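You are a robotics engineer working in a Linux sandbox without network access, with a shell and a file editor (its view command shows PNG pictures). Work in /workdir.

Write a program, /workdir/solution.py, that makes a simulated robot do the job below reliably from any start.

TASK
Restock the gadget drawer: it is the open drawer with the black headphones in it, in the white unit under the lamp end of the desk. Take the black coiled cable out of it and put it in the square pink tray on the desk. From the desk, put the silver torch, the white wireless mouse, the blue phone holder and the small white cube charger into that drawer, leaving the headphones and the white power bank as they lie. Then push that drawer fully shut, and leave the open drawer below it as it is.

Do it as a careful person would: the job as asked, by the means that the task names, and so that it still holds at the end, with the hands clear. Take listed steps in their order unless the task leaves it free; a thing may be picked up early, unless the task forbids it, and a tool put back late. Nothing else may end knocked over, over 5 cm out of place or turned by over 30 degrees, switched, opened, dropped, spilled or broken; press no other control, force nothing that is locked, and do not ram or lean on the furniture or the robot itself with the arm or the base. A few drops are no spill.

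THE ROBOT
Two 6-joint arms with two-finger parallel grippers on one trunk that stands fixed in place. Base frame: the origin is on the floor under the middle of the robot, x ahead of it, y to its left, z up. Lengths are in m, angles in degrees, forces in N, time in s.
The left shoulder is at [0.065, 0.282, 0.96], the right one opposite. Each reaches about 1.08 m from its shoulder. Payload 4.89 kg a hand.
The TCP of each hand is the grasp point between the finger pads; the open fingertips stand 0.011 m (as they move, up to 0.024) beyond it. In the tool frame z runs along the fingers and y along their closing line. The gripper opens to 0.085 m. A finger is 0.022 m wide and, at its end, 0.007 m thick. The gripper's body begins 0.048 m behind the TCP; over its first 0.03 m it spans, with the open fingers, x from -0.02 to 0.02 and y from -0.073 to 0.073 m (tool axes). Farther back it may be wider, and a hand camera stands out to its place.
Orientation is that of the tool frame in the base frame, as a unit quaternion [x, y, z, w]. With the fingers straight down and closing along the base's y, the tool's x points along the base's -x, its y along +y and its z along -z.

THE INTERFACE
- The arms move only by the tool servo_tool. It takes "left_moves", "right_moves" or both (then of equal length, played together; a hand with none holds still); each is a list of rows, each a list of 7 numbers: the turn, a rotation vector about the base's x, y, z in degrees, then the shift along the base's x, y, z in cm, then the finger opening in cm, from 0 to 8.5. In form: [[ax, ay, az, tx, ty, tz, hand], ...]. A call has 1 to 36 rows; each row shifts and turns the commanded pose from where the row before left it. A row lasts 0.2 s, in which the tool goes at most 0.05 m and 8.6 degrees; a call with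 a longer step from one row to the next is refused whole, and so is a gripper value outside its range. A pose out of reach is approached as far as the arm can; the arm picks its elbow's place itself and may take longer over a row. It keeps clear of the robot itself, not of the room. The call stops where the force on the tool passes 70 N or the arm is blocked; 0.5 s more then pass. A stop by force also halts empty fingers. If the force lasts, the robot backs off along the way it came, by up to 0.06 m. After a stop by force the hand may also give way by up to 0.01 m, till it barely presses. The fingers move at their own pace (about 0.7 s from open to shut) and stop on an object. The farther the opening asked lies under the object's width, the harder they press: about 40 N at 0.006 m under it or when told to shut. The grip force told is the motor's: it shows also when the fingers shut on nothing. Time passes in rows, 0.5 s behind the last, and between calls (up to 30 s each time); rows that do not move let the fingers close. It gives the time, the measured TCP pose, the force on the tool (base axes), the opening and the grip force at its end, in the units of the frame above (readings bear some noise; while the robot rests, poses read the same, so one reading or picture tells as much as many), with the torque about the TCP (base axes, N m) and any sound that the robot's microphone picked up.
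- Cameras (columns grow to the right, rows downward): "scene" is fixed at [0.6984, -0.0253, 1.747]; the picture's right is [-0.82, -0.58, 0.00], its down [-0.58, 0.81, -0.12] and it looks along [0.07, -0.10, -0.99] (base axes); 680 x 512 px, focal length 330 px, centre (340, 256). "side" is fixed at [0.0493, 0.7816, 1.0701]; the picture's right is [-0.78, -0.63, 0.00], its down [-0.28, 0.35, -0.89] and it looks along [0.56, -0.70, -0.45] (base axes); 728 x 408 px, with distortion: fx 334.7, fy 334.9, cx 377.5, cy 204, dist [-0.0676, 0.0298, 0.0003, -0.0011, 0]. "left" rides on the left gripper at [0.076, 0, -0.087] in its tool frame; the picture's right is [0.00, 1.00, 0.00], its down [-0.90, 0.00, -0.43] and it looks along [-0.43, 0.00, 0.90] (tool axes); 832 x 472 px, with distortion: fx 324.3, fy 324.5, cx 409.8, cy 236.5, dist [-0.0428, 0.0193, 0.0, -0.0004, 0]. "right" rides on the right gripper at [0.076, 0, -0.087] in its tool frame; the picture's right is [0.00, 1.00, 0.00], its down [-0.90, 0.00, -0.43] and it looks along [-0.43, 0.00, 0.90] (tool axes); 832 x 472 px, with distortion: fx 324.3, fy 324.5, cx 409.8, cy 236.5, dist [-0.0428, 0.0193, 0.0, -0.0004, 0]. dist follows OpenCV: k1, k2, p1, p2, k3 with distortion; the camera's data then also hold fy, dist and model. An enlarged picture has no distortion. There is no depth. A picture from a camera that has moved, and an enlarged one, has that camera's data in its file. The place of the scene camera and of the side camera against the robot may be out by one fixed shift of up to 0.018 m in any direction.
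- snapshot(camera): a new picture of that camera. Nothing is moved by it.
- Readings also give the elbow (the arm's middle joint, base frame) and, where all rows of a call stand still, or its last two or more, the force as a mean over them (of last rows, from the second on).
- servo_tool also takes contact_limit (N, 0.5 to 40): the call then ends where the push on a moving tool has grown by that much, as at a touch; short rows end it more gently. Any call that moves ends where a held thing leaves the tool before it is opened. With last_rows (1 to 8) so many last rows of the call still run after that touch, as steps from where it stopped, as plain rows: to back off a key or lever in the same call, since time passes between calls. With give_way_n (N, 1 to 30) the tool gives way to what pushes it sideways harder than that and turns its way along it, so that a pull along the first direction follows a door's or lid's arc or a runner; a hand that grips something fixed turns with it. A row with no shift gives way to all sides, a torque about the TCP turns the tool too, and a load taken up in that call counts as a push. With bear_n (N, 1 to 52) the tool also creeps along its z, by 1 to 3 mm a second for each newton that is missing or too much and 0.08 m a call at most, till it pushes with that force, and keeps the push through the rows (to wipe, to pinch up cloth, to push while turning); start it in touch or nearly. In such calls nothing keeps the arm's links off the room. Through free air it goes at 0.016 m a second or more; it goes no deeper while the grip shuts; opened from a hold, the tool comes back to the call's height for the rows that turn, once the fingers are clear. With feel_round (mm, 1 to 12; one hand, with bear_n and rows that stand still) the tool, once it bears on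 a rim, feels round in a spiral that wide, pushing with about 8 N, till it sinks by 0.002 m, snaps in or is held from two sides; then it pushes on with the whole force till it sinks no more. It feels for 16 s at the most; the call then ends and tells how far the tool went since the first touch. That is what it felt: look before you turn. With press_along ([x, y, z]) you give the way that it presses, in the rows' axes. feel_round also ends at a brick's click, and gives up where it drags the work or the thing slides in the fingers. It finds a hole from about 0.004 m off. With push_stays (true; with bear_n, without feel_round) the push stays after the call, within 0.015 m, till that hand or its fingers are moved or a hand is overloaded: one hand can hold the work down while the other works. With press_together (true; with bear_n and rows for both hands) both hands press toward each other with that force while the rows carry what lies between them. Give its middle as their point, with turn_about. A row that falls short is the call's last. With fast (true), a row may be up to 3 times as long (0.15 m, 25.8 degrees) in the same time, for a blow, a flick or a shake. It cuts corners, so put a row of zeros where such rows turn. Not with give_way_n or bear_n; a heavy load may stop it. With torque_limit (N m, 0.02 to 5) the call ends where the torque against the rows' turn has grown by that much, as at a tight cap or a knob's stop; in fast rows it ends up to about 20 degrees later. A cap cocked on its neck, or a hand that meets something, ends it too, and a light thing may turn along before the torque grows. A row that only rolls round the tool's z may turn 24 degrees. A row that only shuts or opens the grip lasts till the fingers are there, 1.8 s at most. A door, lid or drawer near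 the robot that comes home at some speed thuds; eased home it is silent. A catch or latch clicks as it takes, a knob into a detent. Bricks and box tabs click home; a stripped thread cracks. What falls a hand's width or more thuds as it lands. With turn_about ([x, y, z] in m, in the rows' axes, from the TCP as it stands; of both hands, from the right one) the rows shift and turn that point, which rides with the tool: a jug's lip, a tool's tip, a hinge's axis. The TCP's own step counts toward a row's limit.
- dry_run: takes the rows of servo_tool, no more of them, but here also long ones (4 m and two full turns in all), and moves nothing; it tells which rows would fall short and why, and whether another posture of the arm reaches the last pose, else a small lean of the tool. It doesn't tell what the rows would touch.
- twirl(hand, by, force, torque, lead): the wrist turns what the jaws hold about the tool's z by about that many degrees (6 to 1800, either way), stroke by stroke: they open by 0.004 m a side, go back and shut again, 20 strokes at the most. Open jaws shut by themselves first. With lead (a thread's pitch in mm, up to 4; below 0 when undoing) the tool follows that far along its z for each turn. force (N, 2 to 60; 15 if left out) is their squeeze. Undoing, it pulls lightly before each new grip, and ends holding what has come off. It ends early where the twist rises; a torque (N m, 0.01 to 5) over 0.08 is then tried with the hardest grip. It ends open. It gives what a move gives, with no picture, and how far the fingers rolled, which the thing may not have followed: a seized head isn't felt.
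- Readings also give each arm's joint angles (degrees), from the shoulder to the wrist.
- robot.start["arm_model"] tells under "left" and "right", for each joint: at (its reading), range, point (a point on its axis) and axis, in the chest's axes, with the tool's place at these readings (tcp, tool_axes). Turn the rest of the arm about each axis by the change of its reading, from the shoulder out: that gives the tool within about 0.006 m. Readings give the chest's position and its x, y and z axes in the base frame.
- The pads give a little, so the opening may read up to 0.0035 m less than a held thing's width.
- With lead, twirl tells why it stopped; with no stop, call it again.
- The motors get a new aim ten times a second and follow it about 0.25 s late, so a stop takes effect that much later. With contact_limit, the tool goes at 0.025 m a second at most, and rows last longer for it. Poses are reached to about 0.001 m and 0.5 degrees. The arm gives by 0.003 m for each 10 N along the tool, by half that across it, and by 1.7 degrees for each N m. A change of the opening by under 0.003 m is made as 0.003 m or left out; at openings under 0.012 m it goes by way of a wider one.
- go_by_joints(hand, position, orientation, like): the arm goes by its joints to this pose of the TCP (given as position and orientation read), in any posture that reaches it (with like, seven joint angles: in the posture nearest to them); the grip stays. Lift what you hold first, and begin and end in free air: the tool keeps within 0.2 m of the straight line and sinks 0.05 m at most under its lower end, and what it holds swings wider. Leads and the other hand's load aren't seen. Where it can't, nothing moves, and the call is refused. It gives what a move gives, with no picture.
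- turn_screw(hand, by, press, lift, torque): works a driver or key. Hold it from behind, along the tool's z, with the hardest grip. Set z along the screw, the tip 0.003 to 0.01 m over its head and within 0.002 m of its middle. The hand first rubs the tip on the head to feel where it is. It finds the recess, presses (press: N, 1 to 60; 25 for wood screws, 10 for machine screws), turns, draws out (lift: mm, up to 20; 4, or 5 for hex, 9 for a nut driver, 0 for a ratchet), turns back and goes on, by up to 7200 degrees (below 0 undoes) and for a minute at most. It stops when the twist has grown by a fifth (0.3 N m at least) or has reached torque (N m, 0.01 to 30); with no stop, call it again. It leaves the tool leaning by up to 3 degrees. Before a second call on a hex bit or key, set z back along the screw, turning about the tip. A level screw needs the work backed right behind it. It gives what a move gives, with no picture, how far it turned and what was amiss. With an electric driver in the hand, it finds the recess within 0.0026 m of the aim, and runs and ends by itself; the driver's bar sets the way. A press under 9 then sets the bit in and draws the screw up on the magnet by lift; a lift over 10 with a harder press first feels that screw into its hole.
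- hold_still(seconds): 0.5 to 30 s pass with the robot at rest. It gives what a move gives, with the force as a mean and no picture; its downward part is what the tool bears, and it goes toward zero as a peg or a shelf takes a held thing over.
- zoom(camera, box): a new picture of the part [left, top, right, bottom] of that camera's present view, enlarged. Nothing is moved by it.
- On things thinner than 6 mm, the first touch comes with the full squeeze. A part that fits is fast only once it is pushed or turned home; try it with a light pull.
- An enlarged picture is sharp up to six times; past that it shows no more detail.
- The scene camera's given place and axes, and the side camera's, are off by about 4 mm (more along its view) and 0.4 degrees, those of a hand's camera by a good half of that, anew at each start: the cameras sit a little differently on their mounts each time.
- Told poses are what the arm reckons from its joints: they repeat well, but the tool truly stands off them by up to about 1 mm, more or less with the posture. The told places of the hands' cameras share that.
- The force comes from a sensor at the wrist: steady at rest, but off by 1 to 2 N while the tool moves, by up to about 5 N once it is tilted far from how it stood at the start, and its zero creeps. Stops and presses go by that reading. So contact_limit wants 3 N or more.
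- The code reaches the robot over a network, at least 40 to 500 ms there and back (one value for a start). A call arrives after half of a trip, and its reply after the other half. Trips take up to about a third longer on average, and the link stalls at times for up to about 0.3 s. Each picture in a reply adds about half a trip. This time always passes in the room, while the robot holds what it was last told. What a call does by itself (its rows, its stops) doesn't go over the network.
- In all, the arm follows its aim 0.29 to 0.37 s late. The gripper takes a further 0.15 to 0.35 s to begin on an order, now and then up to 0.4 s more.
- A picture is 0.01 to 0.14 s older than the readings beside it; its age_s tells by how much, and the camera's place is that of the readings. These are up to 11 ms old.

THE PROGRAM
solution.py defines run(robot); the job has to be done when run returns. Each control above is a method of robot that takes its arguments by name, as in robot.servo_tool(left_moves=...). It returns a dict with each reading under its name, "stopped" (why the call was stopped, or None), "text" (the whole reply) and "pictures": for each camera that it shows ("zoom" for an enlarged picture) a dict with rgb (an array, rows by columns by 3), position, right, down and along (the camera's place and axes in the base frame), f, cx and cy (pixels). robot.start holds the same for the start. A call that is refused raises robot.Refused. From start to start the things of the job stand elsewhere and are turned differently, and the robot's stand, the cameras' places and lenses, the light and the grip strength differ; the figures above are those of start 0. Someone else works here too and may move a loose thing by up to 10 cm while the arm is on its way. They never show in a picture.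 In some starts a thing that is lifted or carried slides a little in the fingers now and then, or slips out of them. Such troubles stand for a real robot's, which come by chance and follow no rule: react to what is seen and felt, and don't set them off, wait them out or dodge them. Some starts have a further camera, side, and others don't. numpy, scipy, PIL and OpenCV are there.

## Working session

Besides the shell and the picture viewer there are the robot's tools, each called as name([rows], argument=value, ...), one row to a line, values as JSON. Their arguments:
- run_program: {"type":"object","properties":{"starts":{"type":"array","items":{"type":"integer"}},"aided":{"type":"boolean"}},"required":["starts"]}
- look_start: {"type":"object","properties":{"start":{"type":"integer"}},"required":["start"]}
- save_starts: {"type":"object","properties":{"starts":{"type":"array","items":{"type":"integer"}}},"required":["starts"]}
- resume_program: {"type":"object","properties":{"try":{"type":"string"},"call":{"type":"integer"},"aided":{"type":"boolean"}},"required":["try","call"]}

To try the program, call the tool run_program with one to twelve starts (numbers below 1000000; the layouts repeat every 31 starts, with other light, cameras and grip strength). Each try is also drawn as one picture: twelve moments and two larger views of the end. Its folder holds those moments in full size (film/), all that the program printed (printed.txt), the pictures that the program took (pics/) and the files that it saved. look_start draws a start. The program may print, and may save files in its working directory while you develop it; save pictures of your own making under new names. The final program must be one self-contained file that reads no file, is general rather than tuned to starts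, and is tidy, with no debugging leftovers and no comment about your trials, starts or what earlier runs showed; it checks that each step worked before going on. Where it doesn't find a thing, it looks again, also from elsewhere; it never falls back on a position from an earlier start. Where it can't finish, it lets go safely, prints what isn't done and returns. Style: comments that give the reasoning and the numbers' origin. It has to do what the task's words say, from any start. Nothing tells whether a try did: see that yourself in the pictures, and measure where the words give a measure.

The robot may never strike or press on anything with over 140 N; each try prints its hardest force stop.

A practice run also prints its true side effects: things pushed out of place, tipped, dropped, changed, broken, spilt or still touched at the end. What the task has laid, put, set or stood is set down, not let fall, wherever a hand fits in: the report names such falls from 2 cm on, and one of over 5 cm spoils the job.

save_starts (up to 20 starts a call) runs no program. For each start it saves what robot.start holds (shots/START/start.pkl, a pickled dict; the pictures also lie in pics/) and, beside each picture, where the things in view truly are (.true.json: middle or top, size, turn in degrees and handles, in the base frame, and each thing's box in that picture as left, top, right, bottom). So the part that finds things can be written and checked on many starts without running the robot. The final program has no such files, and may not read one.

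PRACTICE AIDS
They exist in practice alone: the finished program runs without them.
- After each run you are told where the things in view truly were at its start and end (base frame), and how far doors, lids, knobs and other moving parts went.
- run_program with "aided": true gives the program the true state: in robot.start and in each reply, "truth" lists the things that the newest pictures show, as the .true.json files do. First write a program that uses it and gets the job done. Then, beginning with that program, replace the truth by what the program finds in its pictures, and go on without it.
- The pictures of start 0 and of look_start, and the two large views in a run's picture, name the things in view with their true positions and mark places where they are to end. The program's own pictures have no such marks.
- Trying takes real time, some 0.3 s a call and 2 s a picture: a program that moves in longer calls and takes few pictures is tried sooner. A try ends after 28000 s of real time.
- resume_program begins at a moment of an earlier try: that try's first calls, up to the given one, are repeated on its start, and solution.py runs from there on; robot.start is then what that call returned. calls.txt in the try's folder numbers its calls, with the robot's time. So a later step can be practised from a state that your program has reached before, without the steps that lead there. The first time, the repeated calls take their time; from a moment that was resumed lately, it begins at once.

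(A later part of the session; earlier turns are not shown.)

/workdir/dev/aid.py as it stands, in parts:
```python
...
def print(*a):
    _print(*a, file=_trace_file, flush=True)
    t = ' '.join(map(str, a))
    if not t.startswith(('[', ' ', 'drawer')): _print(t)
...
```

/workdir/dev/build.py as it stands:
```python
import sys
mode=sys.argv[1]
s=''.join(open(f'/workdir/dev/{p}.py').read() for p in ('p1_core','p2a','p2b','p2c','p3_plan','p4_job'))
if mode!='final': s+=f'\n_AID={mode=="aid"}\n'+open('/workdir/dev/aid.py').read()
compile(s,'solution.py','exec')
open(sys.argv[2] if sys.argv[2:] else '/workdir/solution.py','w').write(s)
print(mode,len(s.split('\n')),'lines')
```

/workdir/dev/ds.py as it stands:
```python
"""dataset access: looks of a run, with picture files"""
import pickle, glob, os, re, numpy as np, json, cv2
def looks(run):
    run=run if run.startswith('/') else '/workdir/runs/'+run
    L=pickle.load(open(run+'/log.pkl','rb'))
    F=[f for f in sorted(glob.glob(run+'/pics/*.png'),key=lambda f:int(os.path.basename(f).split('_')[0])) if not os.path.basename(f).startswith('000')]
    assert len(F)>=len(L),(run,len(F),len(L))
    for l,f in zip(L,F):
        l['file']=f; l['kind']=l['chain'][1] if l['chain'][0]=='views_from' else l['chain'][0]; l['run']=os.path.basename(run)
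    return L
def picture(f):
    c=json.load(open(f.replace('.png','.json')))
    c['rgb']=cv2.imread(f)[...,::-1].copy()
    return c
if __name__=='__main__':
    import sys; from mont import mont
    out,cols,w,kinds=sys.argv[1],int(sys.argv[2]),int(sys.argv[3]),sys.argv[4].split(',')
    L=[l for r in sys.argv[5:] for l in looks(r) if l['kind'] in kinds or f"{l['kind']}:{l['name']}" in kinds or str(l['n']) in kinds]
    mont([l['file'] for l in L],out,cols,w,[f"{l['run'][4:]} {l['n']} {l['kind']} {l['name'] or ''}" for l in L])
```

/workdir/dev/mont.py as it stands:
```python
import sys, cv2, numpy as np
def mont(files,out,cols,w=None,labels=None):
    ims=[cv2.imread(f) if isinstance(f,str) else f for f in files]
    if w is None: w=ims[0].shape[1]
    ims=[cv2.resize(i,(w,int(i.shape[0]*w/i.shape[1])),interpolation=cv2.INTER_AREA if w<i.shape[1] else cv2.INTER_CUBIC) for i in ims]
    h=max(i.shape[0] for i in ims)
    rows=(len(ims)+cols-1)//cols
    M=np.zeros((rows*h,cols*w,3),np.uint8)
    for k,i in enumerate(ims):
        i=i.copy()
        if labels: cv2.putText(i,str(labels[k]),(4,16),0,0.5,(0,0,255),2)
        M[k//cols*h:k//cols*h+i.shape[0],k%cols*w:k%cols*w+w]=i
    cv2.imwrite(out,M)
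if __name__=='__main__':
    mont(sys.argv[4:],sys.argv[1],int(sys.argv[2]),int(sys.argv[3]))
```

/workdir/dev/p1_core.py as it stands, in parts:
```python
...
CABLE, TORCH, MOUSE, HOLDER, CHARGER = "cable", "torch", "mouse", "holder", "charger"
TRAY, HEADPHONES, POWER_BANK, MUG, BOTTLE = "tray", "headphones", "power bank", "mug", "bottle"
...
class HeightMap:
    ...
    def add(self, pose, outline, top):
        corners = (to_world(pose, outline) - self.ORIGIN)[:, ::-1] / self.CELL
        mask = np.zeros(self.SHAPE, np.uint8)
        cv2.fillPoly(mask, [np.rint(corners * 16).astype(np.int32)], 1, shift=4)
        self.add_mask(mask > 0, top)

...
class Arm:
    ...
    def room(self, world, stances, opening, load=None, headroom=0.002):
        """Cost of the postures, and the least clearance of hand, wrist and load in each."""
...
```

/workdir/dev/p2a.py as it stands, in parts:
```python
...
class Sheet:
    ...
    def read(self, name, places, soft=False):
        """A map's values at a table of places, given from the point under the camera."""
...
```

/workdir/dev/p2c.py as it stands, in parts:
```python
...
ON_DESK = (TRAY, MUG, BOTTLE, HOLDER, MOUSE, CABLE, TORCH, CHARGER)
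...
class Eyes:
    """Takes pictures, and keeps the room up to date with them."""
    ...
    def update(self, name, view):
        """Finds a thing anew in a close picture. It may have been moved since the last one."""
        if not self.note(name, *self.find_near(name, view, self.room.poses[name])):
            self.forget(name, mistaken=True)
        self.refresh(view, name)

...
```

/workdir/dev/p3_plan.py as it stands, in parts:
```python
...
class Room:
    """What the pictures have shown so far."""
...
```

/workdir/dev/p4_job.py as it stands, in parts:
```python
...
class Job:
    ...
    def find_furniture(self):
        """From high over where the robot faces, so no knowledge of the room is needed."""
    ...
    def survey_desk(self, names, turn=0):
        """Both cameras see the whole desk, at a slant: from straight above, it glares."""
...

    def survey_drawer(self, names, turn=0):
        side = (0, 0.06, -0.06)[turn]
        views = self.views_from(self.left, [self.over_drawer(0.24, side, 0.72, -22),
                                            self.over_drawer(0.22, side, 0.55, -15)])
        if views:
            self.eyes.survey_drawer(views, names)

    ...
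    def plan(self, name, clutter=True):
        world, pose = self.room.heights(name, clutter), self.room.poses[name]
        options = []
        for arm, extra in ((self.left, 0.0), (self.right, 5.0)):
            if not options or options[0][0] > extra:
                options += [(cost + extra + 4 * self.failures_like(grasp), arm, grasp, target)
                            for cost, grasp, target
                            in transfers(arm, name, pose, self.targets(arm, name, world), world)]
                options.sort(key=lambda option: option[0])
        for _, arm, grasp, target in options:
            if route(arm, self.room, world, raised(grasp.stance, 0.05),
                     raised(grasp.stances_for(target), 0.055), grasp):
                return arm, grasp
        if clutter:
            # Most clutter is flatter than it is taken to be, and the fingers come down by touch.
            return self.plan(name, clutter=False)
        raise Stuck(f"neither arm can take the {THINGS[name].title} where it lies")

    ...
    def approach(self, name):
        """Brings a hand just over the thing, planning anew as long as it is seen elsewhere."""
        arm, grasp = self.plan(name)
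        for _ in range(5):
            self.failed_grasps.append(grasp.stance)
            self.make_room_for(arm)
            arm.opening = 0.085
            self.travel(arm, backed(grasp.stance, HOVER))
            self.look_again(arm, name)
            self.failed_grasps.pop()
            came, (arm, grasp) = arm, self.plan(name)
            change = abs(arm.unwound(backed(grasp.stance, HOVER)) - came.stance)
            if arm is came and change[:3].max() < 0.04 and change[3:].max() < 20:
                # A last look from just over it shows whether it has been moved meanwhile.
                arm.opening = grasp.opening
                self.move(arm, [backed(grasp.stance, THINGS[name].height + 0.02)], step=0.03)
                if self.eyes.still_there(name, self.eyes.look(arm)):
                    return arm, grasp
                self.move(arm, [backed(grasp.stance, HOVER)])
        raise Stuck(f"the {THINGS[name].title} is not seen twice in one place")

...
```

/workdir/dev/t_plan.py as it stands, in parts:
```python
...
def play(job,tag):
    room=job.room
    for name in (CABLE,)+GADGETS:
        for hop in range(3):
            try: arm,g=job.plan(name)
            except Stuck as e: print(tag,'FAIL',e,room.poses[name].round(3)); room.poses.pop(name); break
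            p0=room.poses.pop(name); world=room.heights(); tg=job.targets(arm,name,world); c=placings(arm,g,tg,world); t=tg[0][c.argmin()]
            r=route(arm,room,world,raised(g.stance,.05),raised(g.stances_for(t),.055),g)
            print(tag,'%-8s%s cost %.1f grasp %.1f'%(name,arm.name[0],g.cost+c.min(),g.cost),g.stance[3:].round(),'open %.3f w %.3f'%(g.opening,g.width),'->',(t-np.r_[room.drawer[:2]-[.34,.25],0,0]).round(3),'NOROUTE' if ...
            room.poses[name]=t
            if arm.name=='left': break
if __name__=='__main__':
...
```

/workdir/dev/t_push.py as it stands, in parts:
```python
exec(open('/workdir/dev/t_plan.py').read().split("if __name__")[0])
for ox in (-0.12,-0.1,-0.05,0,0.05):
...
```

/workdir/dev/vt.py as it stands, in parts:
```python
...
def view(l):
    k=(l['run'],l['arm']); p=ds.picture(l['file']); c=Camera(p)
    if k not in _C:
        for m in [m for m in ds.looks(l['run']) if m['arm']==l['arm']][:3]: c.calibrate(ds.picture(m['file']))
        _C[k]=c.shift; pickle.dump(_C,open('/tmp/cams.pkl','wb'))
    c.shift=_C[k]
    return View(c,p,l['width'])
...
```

```bash
cd /workdir; cat runs/013_start22/trace.txt | cut -c1-220; cat runs/013_start24/trace.txt | cut -c1-200
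```

```text
[4] t=3.4 find_furniture True
      note survey tray [ 0.874 -0.069  0.734  0.   ] 0.65 ok err [-0.9  1.1  0.   0. ]
      note survey mug [ 1.034  0.234  0.734 -4.775] 0.61 ok err [-16.  -15.6   0.    0.2]
      note survey bottle [0.989 0.359 0.734 5.73 ] 0.93 ok err [-0.7 -1.2  0.  -0.3]
      note survey holder [  0.783   0.053   0.734 138.913] 0.76 ok err [ 0.9  1.9  0.  -0.1]
      note survey mouse [  0.787  -0.235   0.734 108.263] 0.71 ok err [ 0.5  0.9  0.  -0.7]
      note survey torch [  0.829  -0.412   0.734 250.104] 0.69 ok err [-0.7  1.   0.   1.1]
      note survey charger [  0.992  -0.1     0.734 266.344] 0.39 ok err [ 6.2 -0.2  0.  12.3]
      note survey headphones [  0.702   0.25    0.287 360.51 ] 0.56 ok err [2.  0.5 0.  0.5]
      note survey power bank [0.47  0.17  0.287 3.313] 0.75 ok err [ 0.  -0.   0.   0.3]
      note survey cable [  0.481   0.345   0.287 200.013] 0.71 ok err [ 1.5 -1.   0.   0. ]
      note update cable [  0.48    0.346   0.287 200.013] 0.70 ok err [ 1.  -0.5  0.   0. ]
[39] t=66.4 still_there cable True
[42] t=72.3 take cable left stance [0.503 0.321 0.317] [-10. -21.  -0.] open 0.037 w 0.013 cost 1.7 gripw 0.0144
      note refresh charger [  0.986  -0.099   0.734 252.291] 0.83 ok err [-0.3  1.3  0.  -1.7]
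      release cable [  0.874  -0.067   0.738 324.   ] early -0.0001
      note confirm cable [  0.876  -0.066   0.738 323.177] 0.62 ok err [1.1 1.6 0.  0.2]
      note update torch [  0.83   -0.412   0.734 249.555] 0.82 ok err [0.3 1.  0.  0.6]
[59] t=104.7 still_there torch True
[62] t=112.5 take torch right stance [ 0.832 -0.41   0.763] [-111.   14.    0.] open 0.054 w 0.03 cost 0.3 gripw 0.0297
      release torch [0.838 0.11  0.734 0.115] early 0.0
      note confirm torch [ 0.839  0.111  0.734 -0.545] 0.83 ok err [ 0.3 -0.   0.   0.5]
      note update torch [ 0.839  0.111  0.734 -0.734] 0.91 ok err [ 0.3 -0.   0.   0.3]
[78] t=140.1 still_there torch True
[81] t=147.3 take torch left stance [0.839 0.112 0.761] [-1. -0.  0.] open 0.054 w 0.03 cost 0.0 gripw 0.0297
      release torch [ 0.472  0.316  0.287 -0.   ] early 0.0003
      note confirm torch [ 0.472  0.317  0.287 -0.66 ] 0.95 ok err [0.  0.  0.  0.3]
      note update mouse [  0.787  -0.236   0.734 108.23 ] 0.74 ok err [ 0.5 -0.1  0.  -0.8]
[96] t=175.6 still_there mouse True
[99] t=183.1 take mouse left stance [ 0.783 -0.237  0.769] [-72.  14.  14.] open 0.084 w 0.06 cost 3.7 gripw 0.054
      release mouse [  0.58    0.25    0.287 180.   ] early 0.0065
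      note confirm mouse [  0.582   0.246   0.287 176.912] 0.76 ok err [ 1.5  0.5  0.  -0.1]
      note update holder [  0.783   0.052   0.734 138.913] 0.84 ok err [ 0.9  0.9  0.  -0.1]
[114] t=210.1 still_there holder True
[117] t=216.4 take holder left stance [0.784 0.051 0.76 ] [-41.   0.   0.] open 0.070 w 0.046 cost 0.0 gripw 0.0459
      release holder [  0.466   0.256   0.287 270.   ] early -0.0002
      note confirm holder [  0.466   0.257   0.287 271.858] 0.81 ok err [0.  2.  0.  0.9]
      note update charger [  0.988  -0.1     0.734 252.291] 0.60 ok err [ 2.2  0.3  0.  -1.7]
[134] t=249.5 still_there charger True
[137] t=256.1 take charger right stance [ 0.982 -0.1    0.765] [-18.  21.   7.] open 0.069 w 0.045 cost 4.2 gripw 0.0456
      release charger [  0.818   0.05    0.734 320.115] early 0.0008
      note confirm charger [  0.82    0.048   0.734 316.871] 0.82 ok err [ 0.9  0.5  0.  -2.1]
      note update charger [  0.82    0.049   0.734 318.862] 0.81 ok err [ 0.9  1.   0.  -0.1]
[153] t=281.7 still_there charger True
[156] t=288.2 take charger left stance [0.823 0.047 0.763] [139. -14.   0.] open 0.052 w 0.028 cost 1.1 gripw 0.0279
      release charger [  0.58    0.142   0.287 270.   ] early 0.0002
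      note confirm charger [  0.58    0.142   0.287 271.081] 0.65 ok err [0.  0.5 0.  1.1]
      note confirm cable [  0.876  -0.068   0.738 323.589] 0.73 ok err [0.6 0.1 0.  0.6]
   [179] t=349.9 left at [0.7254, 0.25, 0.3594] F [-0.6, 0.7, 0.9] w 0.0 | stopped in row 32 (left hand): the force on the tool changed by as much as was asked; the comma ['heard: thud']
[181] t=353.2 drawer_gap 1.734723475976807e-17
[181] t=353.2 shut_drawer 
The drawer is restocked and shut.
[4] t=3.7 find_furniture True
      note survey tray [ 0.825 -0.02   0.734  0.289] 0.55 ok err [-0.5 -0.5  0.   0.3]
      note survey mug [0.986 0.283 0.734 8.356] 0.61 ok err [-14.5 -17.    0.    0.4]
      note survey bottle [0.94  0.409 0.734 5.73 ] 0.93 ok err [-0.5 -1.   0.  -0.3]
      note survey holder [ 0.727  0.118  0.734 73.103] 0.81 ok err [1.5 0.5 0.  1.1]
      note survey mouse [  0.887  -0.148   0.734 349.225] 0.59 ok err [ 1.5  0.5  0.  -0.8]
      note survey torch [  0.822  -0.334   0.734 105.57 ] 0.61 ok err [1.  0.  0.  0.6]
      note survey charger [  0.83    0.148   0.734 208.421] 0.61 ok err [ 0.5 -0.5  0.  -1.6]
      note survey headphones [0.652 0.3   0.287 0.462] 0.56 ok err [ 2.  -0.   0.   0.5]
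      note survey power bank [0.421 0.22  0.287 2.945] 0.78 ok err [ 1.  -0.   0.  -0.1]
      note survey cable [ 0.444  0.376  0.287 64.477] 0.76 ok err [1.5 0.  0.  0.5]
      note update cable [ 0.443  0.376  0.287 64.477] 0.73 ok err [1.  0.  0.  0.5]
[39] t=73.7 still_there cable True
[42] t=80.2 take cable left stance [0.462 0.345 0.316] [64. -0. -0.] open 0.037 w 0.013 cost 0.3 gripw 0.0123
      release cable [  0.82   -0.019   0.738 330.289] early 0.0076
      note confirm cable [  0.821  -0.02    0.738 330.289] 0.70 ok err [2.  1.  0.  0.3]
      note update torch [  0.822  -0.334   0.734 107.219] 0.84 ok err [1.  0.  0.  2.2]
[59] t=114.7 still_there torch True
[62] t=122.8 take torch right stance [ 0.822 -0.334  0.761] [107.   0.   0.] open 0.054 w 0.03 cost 0.0 gripw 0.0299
      release torch [  0.758  -0.151   0.734 300.   ] early -0.0001
      note confirm torch [  0.76   -0.151   0.734 299.34 ] 0.79 ok err [ 1.  -1.   0.   1.3]
      note update torch [  0.76   -0.15    0.734 298.748] 0.82 ok err [ 1.  -0.   0.   0.7]
[78] t=154.1 still_there torch True
[81] t=162.2 take torch left stance [ 0.759 -0.15   0.762] [-62.   7.  -0.] open 0.054 w 0.03 cost 0.1 gripw 0.0297
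      release torch [0.434 0.366 0.287 0.   ] early 0.0022
      note confirm torch [0.434 0.366 0.287 0.   ] 0.93 ok err [0.5 0.5 0.  0. ]
      note update mouse [  0.886  -0.149   0.734 349.293] 0.78 ok err [ 1.   0.   0.  -0.7]
[98] t=200.6 still_there mouse True
[101] t=208.1 take mouse right stance [ 0.882 -0.148  0.758] [-10.   0.  -1.] open 0.077 w 0.06 cost 1.0 gripw 0.0605
      release mouse [  0.758  -0.151   0.734 320.   ] early 0.0044
      note confirm mouse [  0.761  -0.148   0.734 320.515] 0.79 ok err [ 1.5 -1.   0.   0.5]
      note update mouse [  0.76   -0.147   0.734 319.989] 0.78 ok err [ 1. -0.  0. -0.]
[117] t=233.3 still_there mouse True
[120] t=240.9 take mouse left stance [ 0.757 -0.144  0.759] [-40.   7.  -0.] open 0.084 w 0.06 cost 1.1 gripw 0.0601
      release mouse [0.542 0.3   0.287 0.   ] early 0.0
      note confirm mouse [ 0.542  0.301  0.287 -0.515] 0.74 ok err [ 0.5  0.5  0.  -0.5]
      note update holder [ 0.727  0.118  0.734 72.174] 0.82 ok err [1.5 0.5 0.  0.2]
[135] t=270.1 still_there holder True
[138] t=277.0 take holder left stance [0.727 0.117 0.757] [-18.  -0.   0.] open 0.083 w 0.059 cost 0.6 gripw 0.0592
      release holder [  0.416   0.306   0.287 180.   ] early 0.0096
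      note confirm holder [  0.417   0.305   0.287 180.   ] 0.76 ok err [0.5 1.  0.  0. ]
      note update charger [  0.829   0.148   0.734 209.502] 0.85 ok err [ 0.  -0.5  0.  -0.5]
[153] t=305.6 still_there charger True
[156] t=312.7 take charger left stance [0.826 0.146 0.763] [ 30. -14.   0.] open 0.052 w 0.028 cost 0.3 gripw 0.0279
      release charger [  0.524   0.228   0.287 180.   ] early 0.0034
      note confirm charger [  0.524   0.228   0.287 180.   ] 0.93 ok err [ 0.5 -0.   0.   0. ]
      note confirm cable [  0.82   -0.021   0.738 331.111] 0.71 ok err [1.5 0.5 0.  1.1]
   [178] t=375.4 left at [0.6755, 0.3001, 0.3596] F [-0.5, 0.3, -2.9] w 0.0 | stopped in row 32 (left hand): the force on the tool changed by as much as was asked; the comma ['heard: thud']
[180] t=378.8 drawer_gap 1.734723475976807e-17
[180] t=378.8 shut_drawer 
The drawer is restocked and shut.
```

View /workdir/runs/013_start22/film.png

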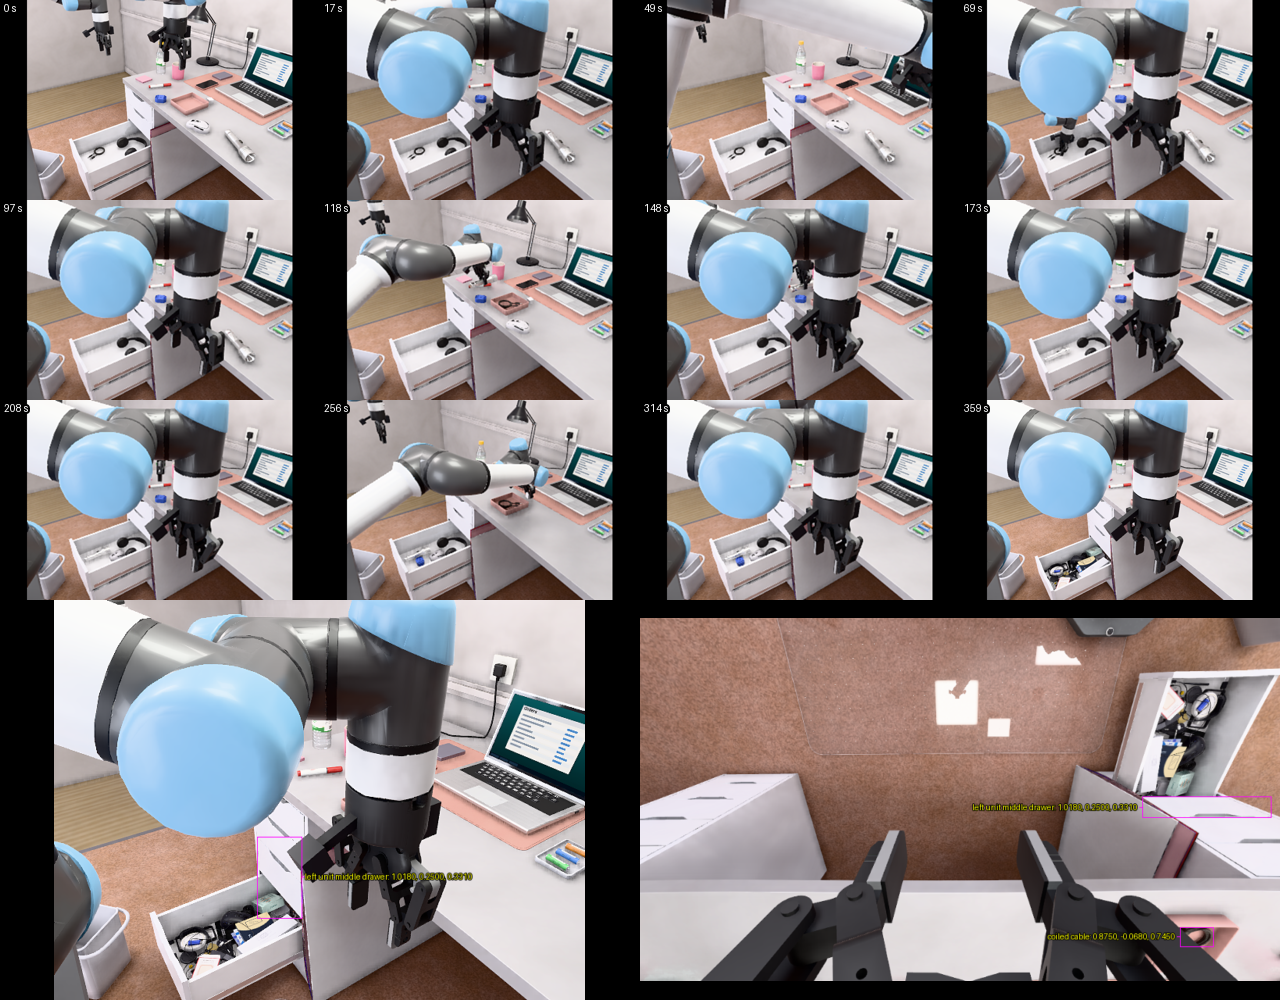

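```bash
cd /workdir; export OMP_NUM_THREADS=1
python3 - <<'E'
p='dev/p4_job.py'; s=open(p).read()
s=s.replace("""        for arm, extra in ((self.left, 0.0), (self.right, 5.0)):
""","""        # A relay is one more chance to drop the thing, and a second relay seldom gains anything.
        for arm, extra in ((self.left, 0.0), (self.right, 5.0 + 15 * (name in self.room.set_down))):
""")
open(p,'w').write(s)
p='dev/t_plan.py'; s=open(p).read()
s=s.replace("room.poses[name]=t\n","room.poses[name]=t; room.set_down.add(name)\n")
open(p,'w').write(s)
E
python3 dev/t_plan.py 1; python3 dev/build.py log
```

```text
1 cable   l cost 2.4 grasp 2.0 [319. -28.  -0.] open 0.037 w 0.013 -> [  0.883  -0.072   0.738 144.   ] top 0.82
1 torch   r cost 1.0 grasp 0.0 [330.   0.   0.] open 0.054 w 0.030 -> [  0.85    0.05    0.734 200.   ] top 0.82
1 torch   l cost 0.0 grasp 0.1 [380.   7.   0.] open 0.054 w 0.030 -> [  0.482   0.316   0.287 180.   ] top 0.81
1 mouse   l cost 4.9 grasp 3.7 [174. -21.   7.] open 0.084 w 0.060 -> [0.572 0.244 0.287 0.   ] top 0.81
1 holder  l cost -0.2 grasp 0.0 [11.  0.  0.] open 0.070 w 0.046 -> [ 0.464  0.25   0.287 90.   ] top 0.81
1 charger r cost -0.0 grasp 0.0 [359.   0.   0.] open 0.052 w 0.028 -> [  0.82    0.05    0.734 180.   ] top 0.82
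1 charger l cost 6.7 grasp 0.0 [360.   0.   0.] open 0.052 w 0.028 -> [0.41  0.244 0.287 0.   ] top 0.81
log 1765 lines
```

run_program(starts=[25,26,27,28,29,30,18,20], aided=true)

```text
start 25: the simulator could not run this start; take another

start 26: the program did not end by itself; ended at 38 s after 26 calls; force stops 0; side effects: none; picture: runs/014_start26/film.png
truly, at the start (base frame, m): coiled cable middle [0.387, 0.228, 0.294], turned 166.0 degrees; pink tray top [0.825, -0.12, 0.737], turned -90.0 degrees; torch middle [0.831, -0.416, 0.756], turned -129.0 degrees; inside of the left unit middle drawer top [0.575, 0.2, 0.287], turned -90.0 degrees; white wireless mouse middle [0.765, -0.25, 0.751], turned -90.0 degrees; blue phone holder middle [0.919, 0.035, 0.745], turned 75.0 degrees; small white charger middle [0.708, 0.06, 0.747], turned 149.0 degrees; left unit middle drawer middle [0.558, 0.2, 0.331], slid to 0.41 (shut 0.0, open 0.42); wireless mouse scroll wheel middle [0.765, -0.277, 0.756], turned to 0.0 degrees (shut 0.0, open 360.0); lid middle [0.94, 0.31, 0.944], turned -90.0 degrees; pink tray middle [0.825, -0.12, 0.749], turned -90.0 degrees; sticky notes middle [0.79, 0.28, 0.739], turned -82.0 degrees; water bottle middle [0.94, 0.31, 0.84], turned -90.0 degrees; marker pen middle [0.82, 0.14, 0.743], turned -20.0 degrees; mug middle [1.0, 0.2, 0.781], turned 50.0 degrees
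truly, at the end (base frame, m): coiled cable middle [0.387, 0.228, 0.294], turned 166.0 degrees; pink tray top [0.825, -0.12, 0.737], turned -90.0 degrees; torch middle [0.831, -0.416, 0.756], turned -129.0 degrees; inside of the left unit middle drawer top [0.575, 0.2, 0.287], turned -90.0 degrees; white wireless mouse middle [0.765, -0.25, 0.751], turned -90.0 degrees; blue phone holder middle [0.919, 0.035, 0.745], turned 75.0 degrees; small white charger middle [0.708, 0.06, 0.747], turned 149.0 degrees; left unit middle drawer middle [0.558, 0.2, 0.331], slid to 0.41 (shut 0.0, open 0.42); rechargeable battery middle [0.997, -0.5, 0.745], turned -94.0 degrees; wireless mouse scroll wheel middle [0.765, -0.277, 0.756], turned to 0.0 degrees (shut 0.0, open 360.0); rechargeable battery middle [1.035, -0.5, 0.745], turned -90.0 degrees; battery dish middle [1.035, -0.5, 0.74], turned -90.0 degrees; tester key middle [1.008, -0.747, 0.754], slid to -0.0 (shut 0.0, open 0.002); battery charger switch middle [1.08, -0.594, 0.758], slid to 0.0 (shut 0.0, open 0.012); battery tester middle [1.035, -0.73, 0.748], turned -90.0 degrees; rechargeable battery middle [1.073, -0.5, 0.745], turned -86.0 degrees
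truly, parts that move: left unit middle drawer slides from 0 (shut) to 420 (open) mm: 410 at the start, 410 to 410 on the way, 410 at the end; wireless mouse scroll wheel turns from 0 (shut) to 360 (open) degrees: 0 at the start, 0 to 0 on the way, 0 at the end; tester key slides from 0 (shut) to 2 (open) mm: -0 at the start, -0 to -0 on the way, -0 at the end; battery charger switch slides from 0 (shut) to 12 (open) mm: 0 at the start, 0 to 0 on the way, 0 at the end

start 27: the program ran to its end; ended at 468 s after 164 calls; force stops 0; side effects: none; picture: runs/014_start27/film.png
truly, at the start (base frame, m): coiled cable middle [0.518, 0.321, 0.294], turned -96.0 degrees; pink tray top [0.875, -0.07, 0.737], turned -90.0 degrees; torch middle [0.81, -0.386, 0.756], turned -18.0 degrees; inside of the left unit middle drawer top [0.625, 0.25, 0.287], turned -90.0 degrees; white wireless mouse middle [0.848, -0.221, 0.751], turned -51.0 degrees; blue phone holder middle [0.992, 0.067, 0.745], turned -69.0 degrees; small white charger middle [0.813, 0.08, 0.747], turned -72.0 degrees; left unit middle drawer middle [0.608, 0.25, 0.331], slid to 0.41 (shut 0.0, open 0.42); sticky notes middle [0.84, 0.33, 0.739], turned -82.0 degrees; lid middle [0.99, 0.36, 0.944], turned -90.0 degrees; marker pen middle [0.87, 0.19, 0.743], turned -20.0 degrees; water bottle middle [0.99, 0.36, 0.84], turned -90.0 degrees
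truly, at the end (base frame, m): coiled cable middle [0.878, -0.073, 0.745], turned 150.0 degrees; pink tray top [0.875, -0.07, 0.737], turned -90.0 degrees; torch middle [0.899, 0.315, 0.309], turned -1.0 degrees; white wireless mouse middle [0.999, 0.23, 0.304], turned -90.0 degrees; blue phone holder middle [0.891, 0.256, 0.298], turned 90.0 degrees; small white charger middle [1.006, 0.142, 0.3], turned -90.0 degrees; left unit middle drawer middle [1.018, 0.25, 0.331], slid to -0.0 (shut 0.0, open 0.42)
truly, parts that move: left unit middle drawer slides from 0 (shut) to 420 (open) mm: 410 at the start, -0 to 410 on the way, -0 at the end; wireless mouse scroll wheel turns from 0 (shut) to 360 (open) degrees: 0 at the start, 0 to 0 on the way, -0 at the end; tester key slides from 0 (shut) to 2 (open) mm: -0 at the start, -0 to -0 on the way, -0 at the end; battery charger switch slides from 0 (shut) to 12 (open) mm: 0 at the start, 0 to 0 on the way, 0 at the end; left unit second drawer slides from 0 (shut) to 420 (open) mm: 401.3 at the start, 401.3 to 401.3 on the way, 401.3 at the end; waste bin bail turns from 0 (shut) to 120 (open) degrees: -0 at the start, -0 to -0 on the way, -0 at the end; left unit top drawer slides from 0 (shut) to 420 (open) mm: 0 at the start, 0 to 0 on the way, 0 at the end; left unit fourth drawer slides from 0 (shut) to 420 (open) mm: 0 at the start, 0 to 0 on the way, 0 at the end
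The drawer is restocked and shut.

start 28: the program ran to its end; ended at 617 s after 210 calls; force stops 0; side effects: none; picture: runs/014_start28/film.png
truly, at the start (base frame, m): coiled cable middle [0.481, 0.266, 0.294], turned -180.0 degrees; pink tray top [0.875, -0.12, 0.737], turned -90.0 degrees; torch middle [0.864, -0.45, 0.756], turned 112.0 degrees; inside of the left unit middle drawer top [0.625, 0.2, 0.287], turned -90.0 degrees; white wireless mouse middle [0.815, -0.25, 0.751], turned -90.0 degrees; blue phone holder middle [0.79, -0.003, 0.745], turned -136.0 degrees; small white charger middle [0.951, 0.03, 0.747], turned 61.0 degrees; left unit middle drawer middle [0.608, 0.2, 0.331], slid to 0.41 (shut 0.0, open 0.42); wireless mouse scroll wheel middle [0.815, -0.277, 0.756], turned to 0.0 degrees (shut 0.0, open 360.0); sticky notes middle [0.84, 0.28, 0.739], turned -82.0 degrees; pink tray middle [0.875, -0.12, 0.749], turned -90.0 degrees
truly, at the end (base frame, m): coiled cable middle [0.869, -0.117, 0.745], turned 17.0 degrees; pink tray top [0.875, -0.12, 0.737], turned -90.0 degrees; torch middle [0.904, 0.264, 0.309], turned 179.0 degrees; white wireless mouse middle [1.011, 0.193, 0.304], turned -6.0 degrees; blue phone holder middle [0.888, 0.205, 0.298], turned 90.0 degrees; small white charger middle [1.009, 0.091, 0.3], turned -90.0 degrees; left unit middle drawer middle [1.018, 0.2, 0.331], slid to 0.0 (shut 0.0, open 0.42)
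truly, parts that move: left unit middle drawer slides from 0 (shut) to 420 (open) mm: 410 at the start, -0 to 410 on the way, 0 at the end; wireless mouse scroll wheel turns from 0 (shut) to 360 (open) degrees: 0 at the start, 0 to 0 on the way, -0 at the end; tester key slides from 0 (shut) to 2 (open) mm: -0 at the start, -0 to -0 on the way, -0 at the end; battery charger switch slides from 0 (shut) to 12 (open) mm: 0 at the start, 0 to 0 on the way, 0 at the end; left unit second drawer slides from 0 (shut) to 420 (open) mm: 401.3 at the start, 401.3 to 401.3 on the way, 401.3 at the end; waste bin bail turns from 0 (shut) to 120 (open) degrees: -0 at the start, -0 to -0 on the way, -0 at the end; left unit top drawer slides from 0 (shut) to 420 (open) mm: 0 at the start, 0 to 0 on the way, 0 at the end; left unit fourth drawer slides from 0 (shut) to 420 (open) mm: 0 at the start, 0 to 0 on the way, 0 at the end
Trouble: the white wireless mouse slipped out of the fingers
The drawer is restocked and shut.

start 29: the program did not end by itself; ended at 41 s after 26 calls; force stops 0; side effects: none; picture: runs/014_start29/film.png
truly, at the start (base frame, m): coiled cable middle [0.465, 0.293, 0.294], turned -94.0 degrees; pink tray top [0.875, -0.07, 0.737], turned -90.0 degrees; torch middle [0.96, -0.418, 0.756], turned -89.0 degrees; inside of the left unit middle drawer top [0.625, 0.25, 0.287], turned -90.0 degrees; white wireless mouse middle [0.797, -0.279, 0.751], turned -97.0 degrees; blue phone holder middle [0.861, 0.04, 0.745], turned 90.0 degrees; small white charger middle [0.963, 0.114, 0.747], turned -161.0 degrees; left unit middle drawer middle [0.608, 0.25, 0.331], slid to 0.41 (shut 0.0, open 0.42); wireless mouse scroll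 wheel middle [0.794, -0.306, 0.756], turned to 0.0 degrees (shut 0.0, open 360.0); sticky notes middle [0.84, 0.33, 0.739], turned -82.0 degrees; pink tray middle [0.875, -0.07, 0.749], turned -90.0 degrees; marker pen middle [0.87, 0.19, 0.743], turned -20.0 degrees; lid middle [0.99, 0.36, 0.944], turned -90.0 degrees
truly, at the end (base frame, m): coiled cable middle [0.465, 0.293, 0.294], turned -94.0 degrees; pink tray top [0.875, -0.07, 0.737], turned -90.0 degrees; torch middle [0.96, -0.418, 0.756], turned -89.0 degrees; inside of the left unit middle drawer top [0.625, 0.25, 0.287], turned -90.0 degrees; white wireless mouse middle [0.797, -0.279, 0.751], turned -97.0 degrees; blue phone holder middle [0.861, 0.04, 0.745], turned 90.0 degrees; small white charger middle [0.963, 0.114, 0.747], turned -161.0 degrees; left unit middle drawer middle [0.608, 0.25, 0.331], slid to 0.41 (shut 0.0, open 0.42); wireless mouse scroll wheel middle [0.794, -0.306, 0.756], turned to 0.0 degrees (shut 0.0, open 360.0); rechargeable battery middle [1.047, -0.45, 0.745], turned -94.0 degrees; rechargeable battery middle [1.085, -0.45, 0.745], turned -90.0 degrees; battery dish middle [1.085, -0.45, 0.74], turned -90.0 degrees; tester key middle [1.058, -0.697, 0.754], slid to -0.0 (shut 0.0, open 0.002); battery charger switch middle [1.13, -0.544, 0.758], slid to 0.0 (shut 0.0, open 0.012); battery tester middle [1.085, -0.68, 0.748], turned -90.0 degrees; rechargeable battery middle [1.123, -0.45, 0.745], turned -86.0 degrees
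truly, parts that move: left unit middle drawer slides from 0 (shut) to 420 (open) mm: 410 at the start, 410 to 410 on the way, 410 at the end; wireless mouse scroll wheel turns from 0 (shut) to 360 (open) degrees: 0 at the start, 0 to 0 on the way, 0 at the end; tester key slides from 0 (shut) to 2 (open) mm: -0 at the start, -0 to -0 on the way, -0 at the end; battery charger switch slides from 0 (shut) to 12 (open) mm: 0 at the start, 0 to 0 on the way, 0 at the end

start 30: the program did not end by itself; ended at 67 s after 26 calls; force stops 0; side effects: none; picture: runs/014_start30/film.png
truly, at the start (base frame, m): coiled cable middle [0.549, 0.288, 0.294], turned 96.0 degrees; pink tray top [0.875, -0.07, 0.737], turned -90.0 degrees; torch middle [0.809, -0.371, 0.756], turned 172.0 degrees; inside of the left unit middle drawer top [0.625, 0.25, 0.287], turned -90.0 degrees; white wireless mouse middle [0.897, -0.264, 0.751], turned -140.0 degrees; blue phone holder middle [0.812, 0.045, 0.745], turned -64.0 degrees; small white charger middle [0.989, -0.151, 0.747], turned -149.0 degrees; left unit middle drawer middle [0.608, 0.25, 0.331], slid to 0.41 (shut 0.0, open 0.42); wireless mouse scroll wheel middle [0.876, -0.282, 0.756], turned to 0.0 degrees (shut 0.0, open 360.0); pink tray middle [0.875, -0.07, 0.749], turned -90.0 degrees; sticky notes middle [0.84, 0.33, 0.739], turned -82.0 degrees
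truly, at the end (base frame, m): coiled cable middle [0.549, 0.288, 0.294], turned 96.0 degrees; pink tray top [0.875, -0.07, 0.737], turned -90.0 degrees; torch middle [0.809, -0.371, 0.756], turned 172.0 degrees; inside of the left unit middle drawer top [0.625, 0.25, 0.287], turned -90.0 degrees; white wireless mouse middle [0.897, -0.264, 0.751], turned -140.0 degrees; blue phone holder middle [0.812, 0.045, 0.745], turned -64.0 degrees; small white charger middle [0.989, -0.151, 0.747], turned -149.0 degrees; left unit middle drawer middle [0.608, 0.25, 0.331], slid to 0.41 (shut 0.0, open 0.42); wireless mouse scroll wheel middle [0.876, -0.282, 0.756], turned to 0.0 degrees (shut 0.0, open 360.0); rechargeable battery middle [1.047, -0.45, 0.745], turned -94.0 degrees; rechargeable battery middle [1.085, -0.45, 0.745], turned -90.0 degrees; battery dish middle [1.085, -0.45, 0.74], turned -90.0 degrees; tester key middle [1.058, -0.697, 0.754], slid to -0.0 (shut 0.0, open 0.002); battery charger switch middle [1.13, -0.544, 0.758], slid to 0.0 (shut 0.0, open 0.012); battery tester middle [1.085, -0.68, 0.748], turned -90.0 degrees; rechargeable battery middle [1.123, -0.45, 0.745], turned -86.0 degrees
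truly, parts that move: left unit middle drawer slides from 0 (shut) to 420 (open) mm: 410 at the start, 410 to 410 on the way, 410 at the end; wireless mouse scroll wheel turns from 0 (shut) to 360 (open) degrees: 0 at the start, 0 to 0 on the way, 0 at the end; tester key slides from 0 (shut) to 2 (open) mm: -0 at the start, -0 to -0 on the way, -0 at the end; battery charger switch slides from 0 (shut) to 12 (open) mm: 0 at the start, 0 to 0 on the way, 0 at the end

start 18: the program ran to its end; ended at 609 s after 208 calls; force stops 0; side effects: none; picture: runs/014_start18/film.png
truly, at the start (base frame, m): coiled cable middle [0.47, 0.28, 0.294], turned -40.0 degrees; pink tray top [0.875, -0.12, 0.737], turned -90.0 degrees; torch middle [0.946, -0.382, 0.756], turned 67.0 degrees; inside of the left unit middle drawer top [0.625, 0.2, 0.287], turned -90.0 degrees; white wireless mouse middle [0.789, -0.393, 0.751], turned 147.0 degrees; blue phone holder middle [0.779, 0.004, 0.745], turned 57.0 degrees; small white charger middle [0.93, 0.047, 0.747], turned 136.0 degrees; left unit middle drawer middle [0.608, 0.2, 0.331], slid to 0.41 (shut 0.0, open 0.42); sticky notes middle [0.84, 0.28, 0.739], turned -82.0 degrees; lid middle [0.99, 0.31, 0.944], turned -90.0 degrees; wireless mouse scroll wheel middle [0.767, -0.378, 0.756], turned to 0.0 degrees (shut 0.0, open 360.0); water bottle middle [0.99, 0.31, 0.84], turned -90.0 degrees; marker pen middle [0.87, 0.14, 0.743], turned -20.0 degrees; pink tray middle [0.875, -0.12, 0.749], turned -90.0 degrees; mug middle [1.05, 0.2, 0.781], turned 50.0 degrees
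truly, at the end (base frame, m): torch middle [0.901, 0.264, 0.309], turned 0.0 degrees; white wireless mouse middle [1.008, 0.197, 0.304], turned 180.0 degrees; blue phone holder middle [0.889, 0.204, 0.298], turned -91.0 degrees; small white charger middle [1.001, 0.125, 0.3], turned -180.0 degrees; left unit middle drawer middle [1.018, 0.2, 0.331], slid to -0.0 (shut 0.0, open 0.42)
truly, parts that move: left unit middle drawer slides from 0 (shut) to 420 (open) mm: 410 at the start, -0 to 410 on the way, -0 at the end; wireless mouse scroll wheel turns from 0 (shut) to 360 (open) degrees: 0 at the start, 0 to 0 on the way, -0 at the end; tester key slides from 0 (shut) to 2 (open) mm: -0 at the start, -0 to -0 on the way, -0 at the end; battery charger switch slides from 0 (shut) to 12 (open) mm: 0 at the start, 0 to 0 on the way, 0 at the end; left unit second drawer slides from 0 (shut) to 420 (open) mm: 401.3 at the start, 401.3 to 401.3 on the way, 401.3 at the end; lavalier microphone box lid turns from 0 (shut) to 170 (open) degrees: -0 at the start, -0 to -0 on the way, -0 at the end; waste bin bail turns from 0 (shut) to 120 (open) degrees: -0 at the start, -0 to -0 on the way, -0 at the end; left unit top drawer slides from 0 (shut) to 420 (open) mm: 0 at the start, 0 to 0 on the way, 0 at the end
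Trouble: the white wireless mouse slipped out of the fingers
The drawer is restocked and shut.

start 20: the program ran to its end; ended at 591 s after 163 calls; force stops 0; side effects: none; picture: runs/014_start20/film.png
truly, at the start (base frame, m): coiled cable middle [0.482, 0.295, 0.294], turned 125.0 degrees; pink tray top [0.825, -0.07, 0.737], turned -90.0 degrees; torch middle [0.865, -0.53, 0.756], turned -33.0 degrees; inside of the left unit middle drawer top [0.575, 0.25, 0.287], turned -90.0 degrees; white wireless mouse middle [0.738, -0.221, 0.751], turned -82.0 degrees; blue phone holder middle [0.726, 0.097, 0.745], turned 167.0 degrees; small white charger middle [0.823, 0.095, 0.747], turned -29.0 degrees; left unit middle drawer middle [0.558, 0.25, 0.331], slid to 0.41 (shut 0.0, open 0.42); wireless mouse scroll wheel middle [0.742, -0.248, 0.756], turned to 0.0 degrees (shut 0.0, open 360.0); pink tray middle [0.825, -0.07, 0.749], turned -90.0 degrees; sticky notes middle [0.79, 0.33, 0.739], turned -82.0 degrees; marker pen middle [0.82, 0.19, 0.743], turned -20.0 degrees; lid middle [0.94, 0.36, 0.944], turned -90.0 degrees; water bottle middle [0.94, 0.36, 0.84], turned -90.0 degrees
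truly, at the end (base frame, m): coiled cable middle [0.817, -0.076, 0.745], turned 29.0 degrees; pink tray top [0.825, -0.07, 0.737], turned -90.0 degrees; torch middle [0.852, 0.313, 0.309], turned -2.0 degrees; white wireless mouse middle [0.962, 0.242, 0.304], turned 1.0 degrees; blue phone holder middle [0.829, 0.254, 0.298], turned 90.0 degrees; small white charger middle [0.949, 0.134, 0.3], turned -90.0 degrees; left unit middle drawer middle [0.968, 0.25, 0.331], slid to 0.0 (shut 0.0, open 0.42)
truly, parts that move: left unit middle drawer slides from 0 (shut) to 420 (open) mm: 410 at the start, -0 to 410 on the way, 0 at the end; wireless mouse scroll wheel turns from 0 (shut) to 360 (open) degrees: 0 at the start, 0 to 0 on the way, 0 at the end; tester key slides from 0 (shut) to 2 (open) mm: -0 at the start, -0 to -0 on the way, -0 at the end; battery charger switch slides from 0 (shut) to 12 (open) mm: 0 at the start, 0 to 0 on the way, 0 at the end; left unit second drawer slides from 0 (shut) to 420 (open) mm: 401.3 at the start, 401.3 to 401.3 on the way, 401.3 at the end; lavalier microphone box lid turns from 0 (shut) to 170 (open) degrees: -0 at the start, -0 to -0 on the way, -0 at the end; waste bin bail turns from 0 (shut) to 120 (open) degrees: -0 at the start, -0 to -0 on the way, -0 at the end; left unit top drawer slides from 0 (shut) to 420 (open) mm: 0 at the start, 0 to 0 on the way, 0 at the end
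The drawer is restocked and shut.
```

```bash
cd /workdir; ls runs | tail -12; for s in 26 29 30; do echo == $s; ls runs/014_start$s; cat runs/014_start$s/printed.txt; tail -5 runs/014_start$s/trace.txt; tail -4 runs/014_start$s/calls.txt | cut -c1-200; done; free -m; nproc; cat /sys/fs/cgroup/memory.max /sys/fs/cgroup/memory.peak /sys/fs/cgroup/memory.events 2>/dev/null; dmesg 2>/dev/null | tail
```

```text
012_start20
012_start21
013_start22
013_start24
014_start18
014_start20
014_start25
014_start26
014_start27
014_start28
014_start29
014_start30
== 26
calls.txt
film
film.png
pics
printed.txt
solution.py
trace.txt
      note survey tray [ 0.822 -0.122  0.734  0.   ] 0.68 ok err [-3.2 -1.9  0.   0. ]
      note survey mug [ 0.981  0.182  0.734 -2.984] 0.59 ok err [-19.4 -18.2   0.    0. ]
      note survey bottle [0.937 0.308 0.734 7.878] 0.89 ok err [-3.5 -1.9  0.  -0.1]
      note survey holder [ 0.917  0.034  0.734 76.245] 0.76 ok err [-2.3 -1.5  0.   1.2]
      note survey mouse [  0.764  -0.252   0.734 270.266] 0.67 ok err [-0.7 -1.6  0.   0.3]
23 35.0 s snapshot
24 35.5 s dry_run
25 38.1 s servo_tool
26 38.3 s snapshot
== 29
calls.txt
film
film.png
pics
printed.txt
solution.py
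trace.txt
      note survey tray [ 0.875 -0.071  0.734  0.   ] 0.67 ok err [ 0.  -1.5  0.   0. ]
      note survey mug [1.037 0.238 0.734 9.549] 0.62 ok err [-13.5 -12.    0.   -0.5]
      note survey bottle [0.991 0.358 0.734 7.162] 0.96 ok err [ 0.5 -2.5  0.   0.2]
      note survey holder [ 0.863  0.04   0.734 89.822] 0.79 ok err [ 2.  -0.5  0.  -0.2]
      note survey mouse [  0.798  -0.28    0.734 263.609] 0.76 ok err [ 1.  -1.5  0.   0.6]
23 36.5 s snapshot
24 37.2 s dry_run
25 40.7 s servo_tool
26 41.0 s snapshot
== 30
calls.txt
film
film.png
pics
printed.txt
solution.py
trace.txt
      note survey tray [ 0.872 -0.07   0.734  0.   ] 0.47 ok err [-2.9 -0.4  0.   0. ]
      note survey mug [1.031 0.233 0.734 9.549] 0.53 ok err [-19.  -17.4   0.   -0.5]
      note survey bottle [0.988 0.358 0.734 7.162] 0.93 ok err [-2.  -1.9  0.   0.2]
      note survey holder [  0.811   0.045   0.734 116.403] 0.75 ok err [-1.  -0.4  0.   0.4]
      note survey mouse [  0.897  -0.265   0.734 219.994] 0.57 ok err [-0.4 -1.4  0.  -0. ]
23 63.5 s snapshot
24 64.0 s dry_run
25 66.7 s servo_tool
26 67.0 s snapshot
               total        used        free      shared  buff/cache   available
Mem:            3984         279        3798          13          60        3704
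Swap:              0           0           0
2
```

```bash
cd /workdir/dev; export OMP_NUM_THREADS=1; cat > t10.py <<'E'
exec(open('vt.py').read())
import resource, cProfile, pstats
cv2.setNumThreads(1)
def rss(t): print(t,'peak MB',resource.getrusage(0).ru_maxrss//1024,'cpu',round(time.process_time(),1))
run=sys.argv[1]
L=ds.looks(run); k=[l['kind'] for l in L].index('survey_drawer'); room=Room(); E=Eyes(None,room)
rss('start'); pr=cProfile.Profile(); pr.enable()
E.find_furniture([view(l) for l in L[:2]]); rss('furniture')
E.survey_desk([view(l) for l in L[2:k]],set(ON_DESK)-{CABLE}); rss('desk')
E.survey_drawer([view(l) for l in L[k:k+2]],{CABLE,HEADPHONES,POWER_BANK}); rss('drawer')
for l in L[k+2:]:
    if l['kind']=='look_again': E.update(l['name'],view(l)); rss('update '+l['name'])
pr.disable(); pstats.Stats(pr).sort_stats('cumtime').print_stats(22)
E
python3 t10.py 013_start22 | cut -c1-150
```

```text
start peak MB 80 cpu 0.8
furniture peak MB 764 cpu 4.4
desk peak MB 1379 cpu 29.8
drawer peak MB 1379 cpu 32.6
update cable peak MB 1379 cpu 33.0
update torch peak MB 1379 cpu 34.4
update torch peak MB 1379 cpu 34.6
update mouse peak MB 1379 cpu 35.2
update holder peak MB 1379 cpu 35.4
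update charger peak MB 1379 cpu 35.9
update charger peak MB 1379 cpu 36.4
         1646025 function calls (1646017 primitive calls) in 42.461 seconds

   Ordered by: cumulative time
   List reduced from 328 to 22 due to restriction <22>

   ncalls  tottime  percall  cumtime  percall filename:lineno(function)
       18    0.293    0.016   31.287    1.738 <string>:279(best_fits)
        2    0.004    0.002   30.699   15.350 <string>:183(survey)
       18    0.006    0.000   30.143    1.675 <string>:87(find)
        1    0.017    0.017   27.962   27.962 <string>:204(survey_desk)
     1455    2.583    0.002   27.116    0.019 <string>:248(likeness)
    13762    5.233    0.000   15.488    0.001 <string>:220(rate)
    67177    1.295    0.000   13.005    0.000 <string>:189(read)
    67279   11.444    0.000   11.444    0.000 {remap}
    17009    1.287    0.000    7.987    0.000 <string>:243(rate)
       37    1.678    0.045    6.869    0.186 <string>:129(__init__)
    62539    0.090    0.000    4.850    0.000 {method 'mean' of 'numpy.ndarray' objects}
    66311    4.652    0.000    4.652    0.000 {method 'reduce' of 'numpy.ufunc' objects}
        7    0.000    0.000    4.393    0.628 <string>:137(update)
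        8    0.001    0.000    3.748    0.469 <string>:107(find_near)
        1    0.006    0.006    3.529    3.529 <string>:47(find_furniture)
       17    0.004    0.000    3.517    0.207 <string>:8(view)
      892    0.557    0.001    3.226    0.004 <string>:76(rate)
        1    0.000    0.000    3.060    3.060 <string>:194(survey_drawer)
     1170    0.003    0.000    2.622    0.002 <string>:15(blurred)
     1170    2.619    0.002    2.619    0.002 {GaussianBlur}
      148    0.736    0.005    1.779    0.012 <string>:112(slope)
```

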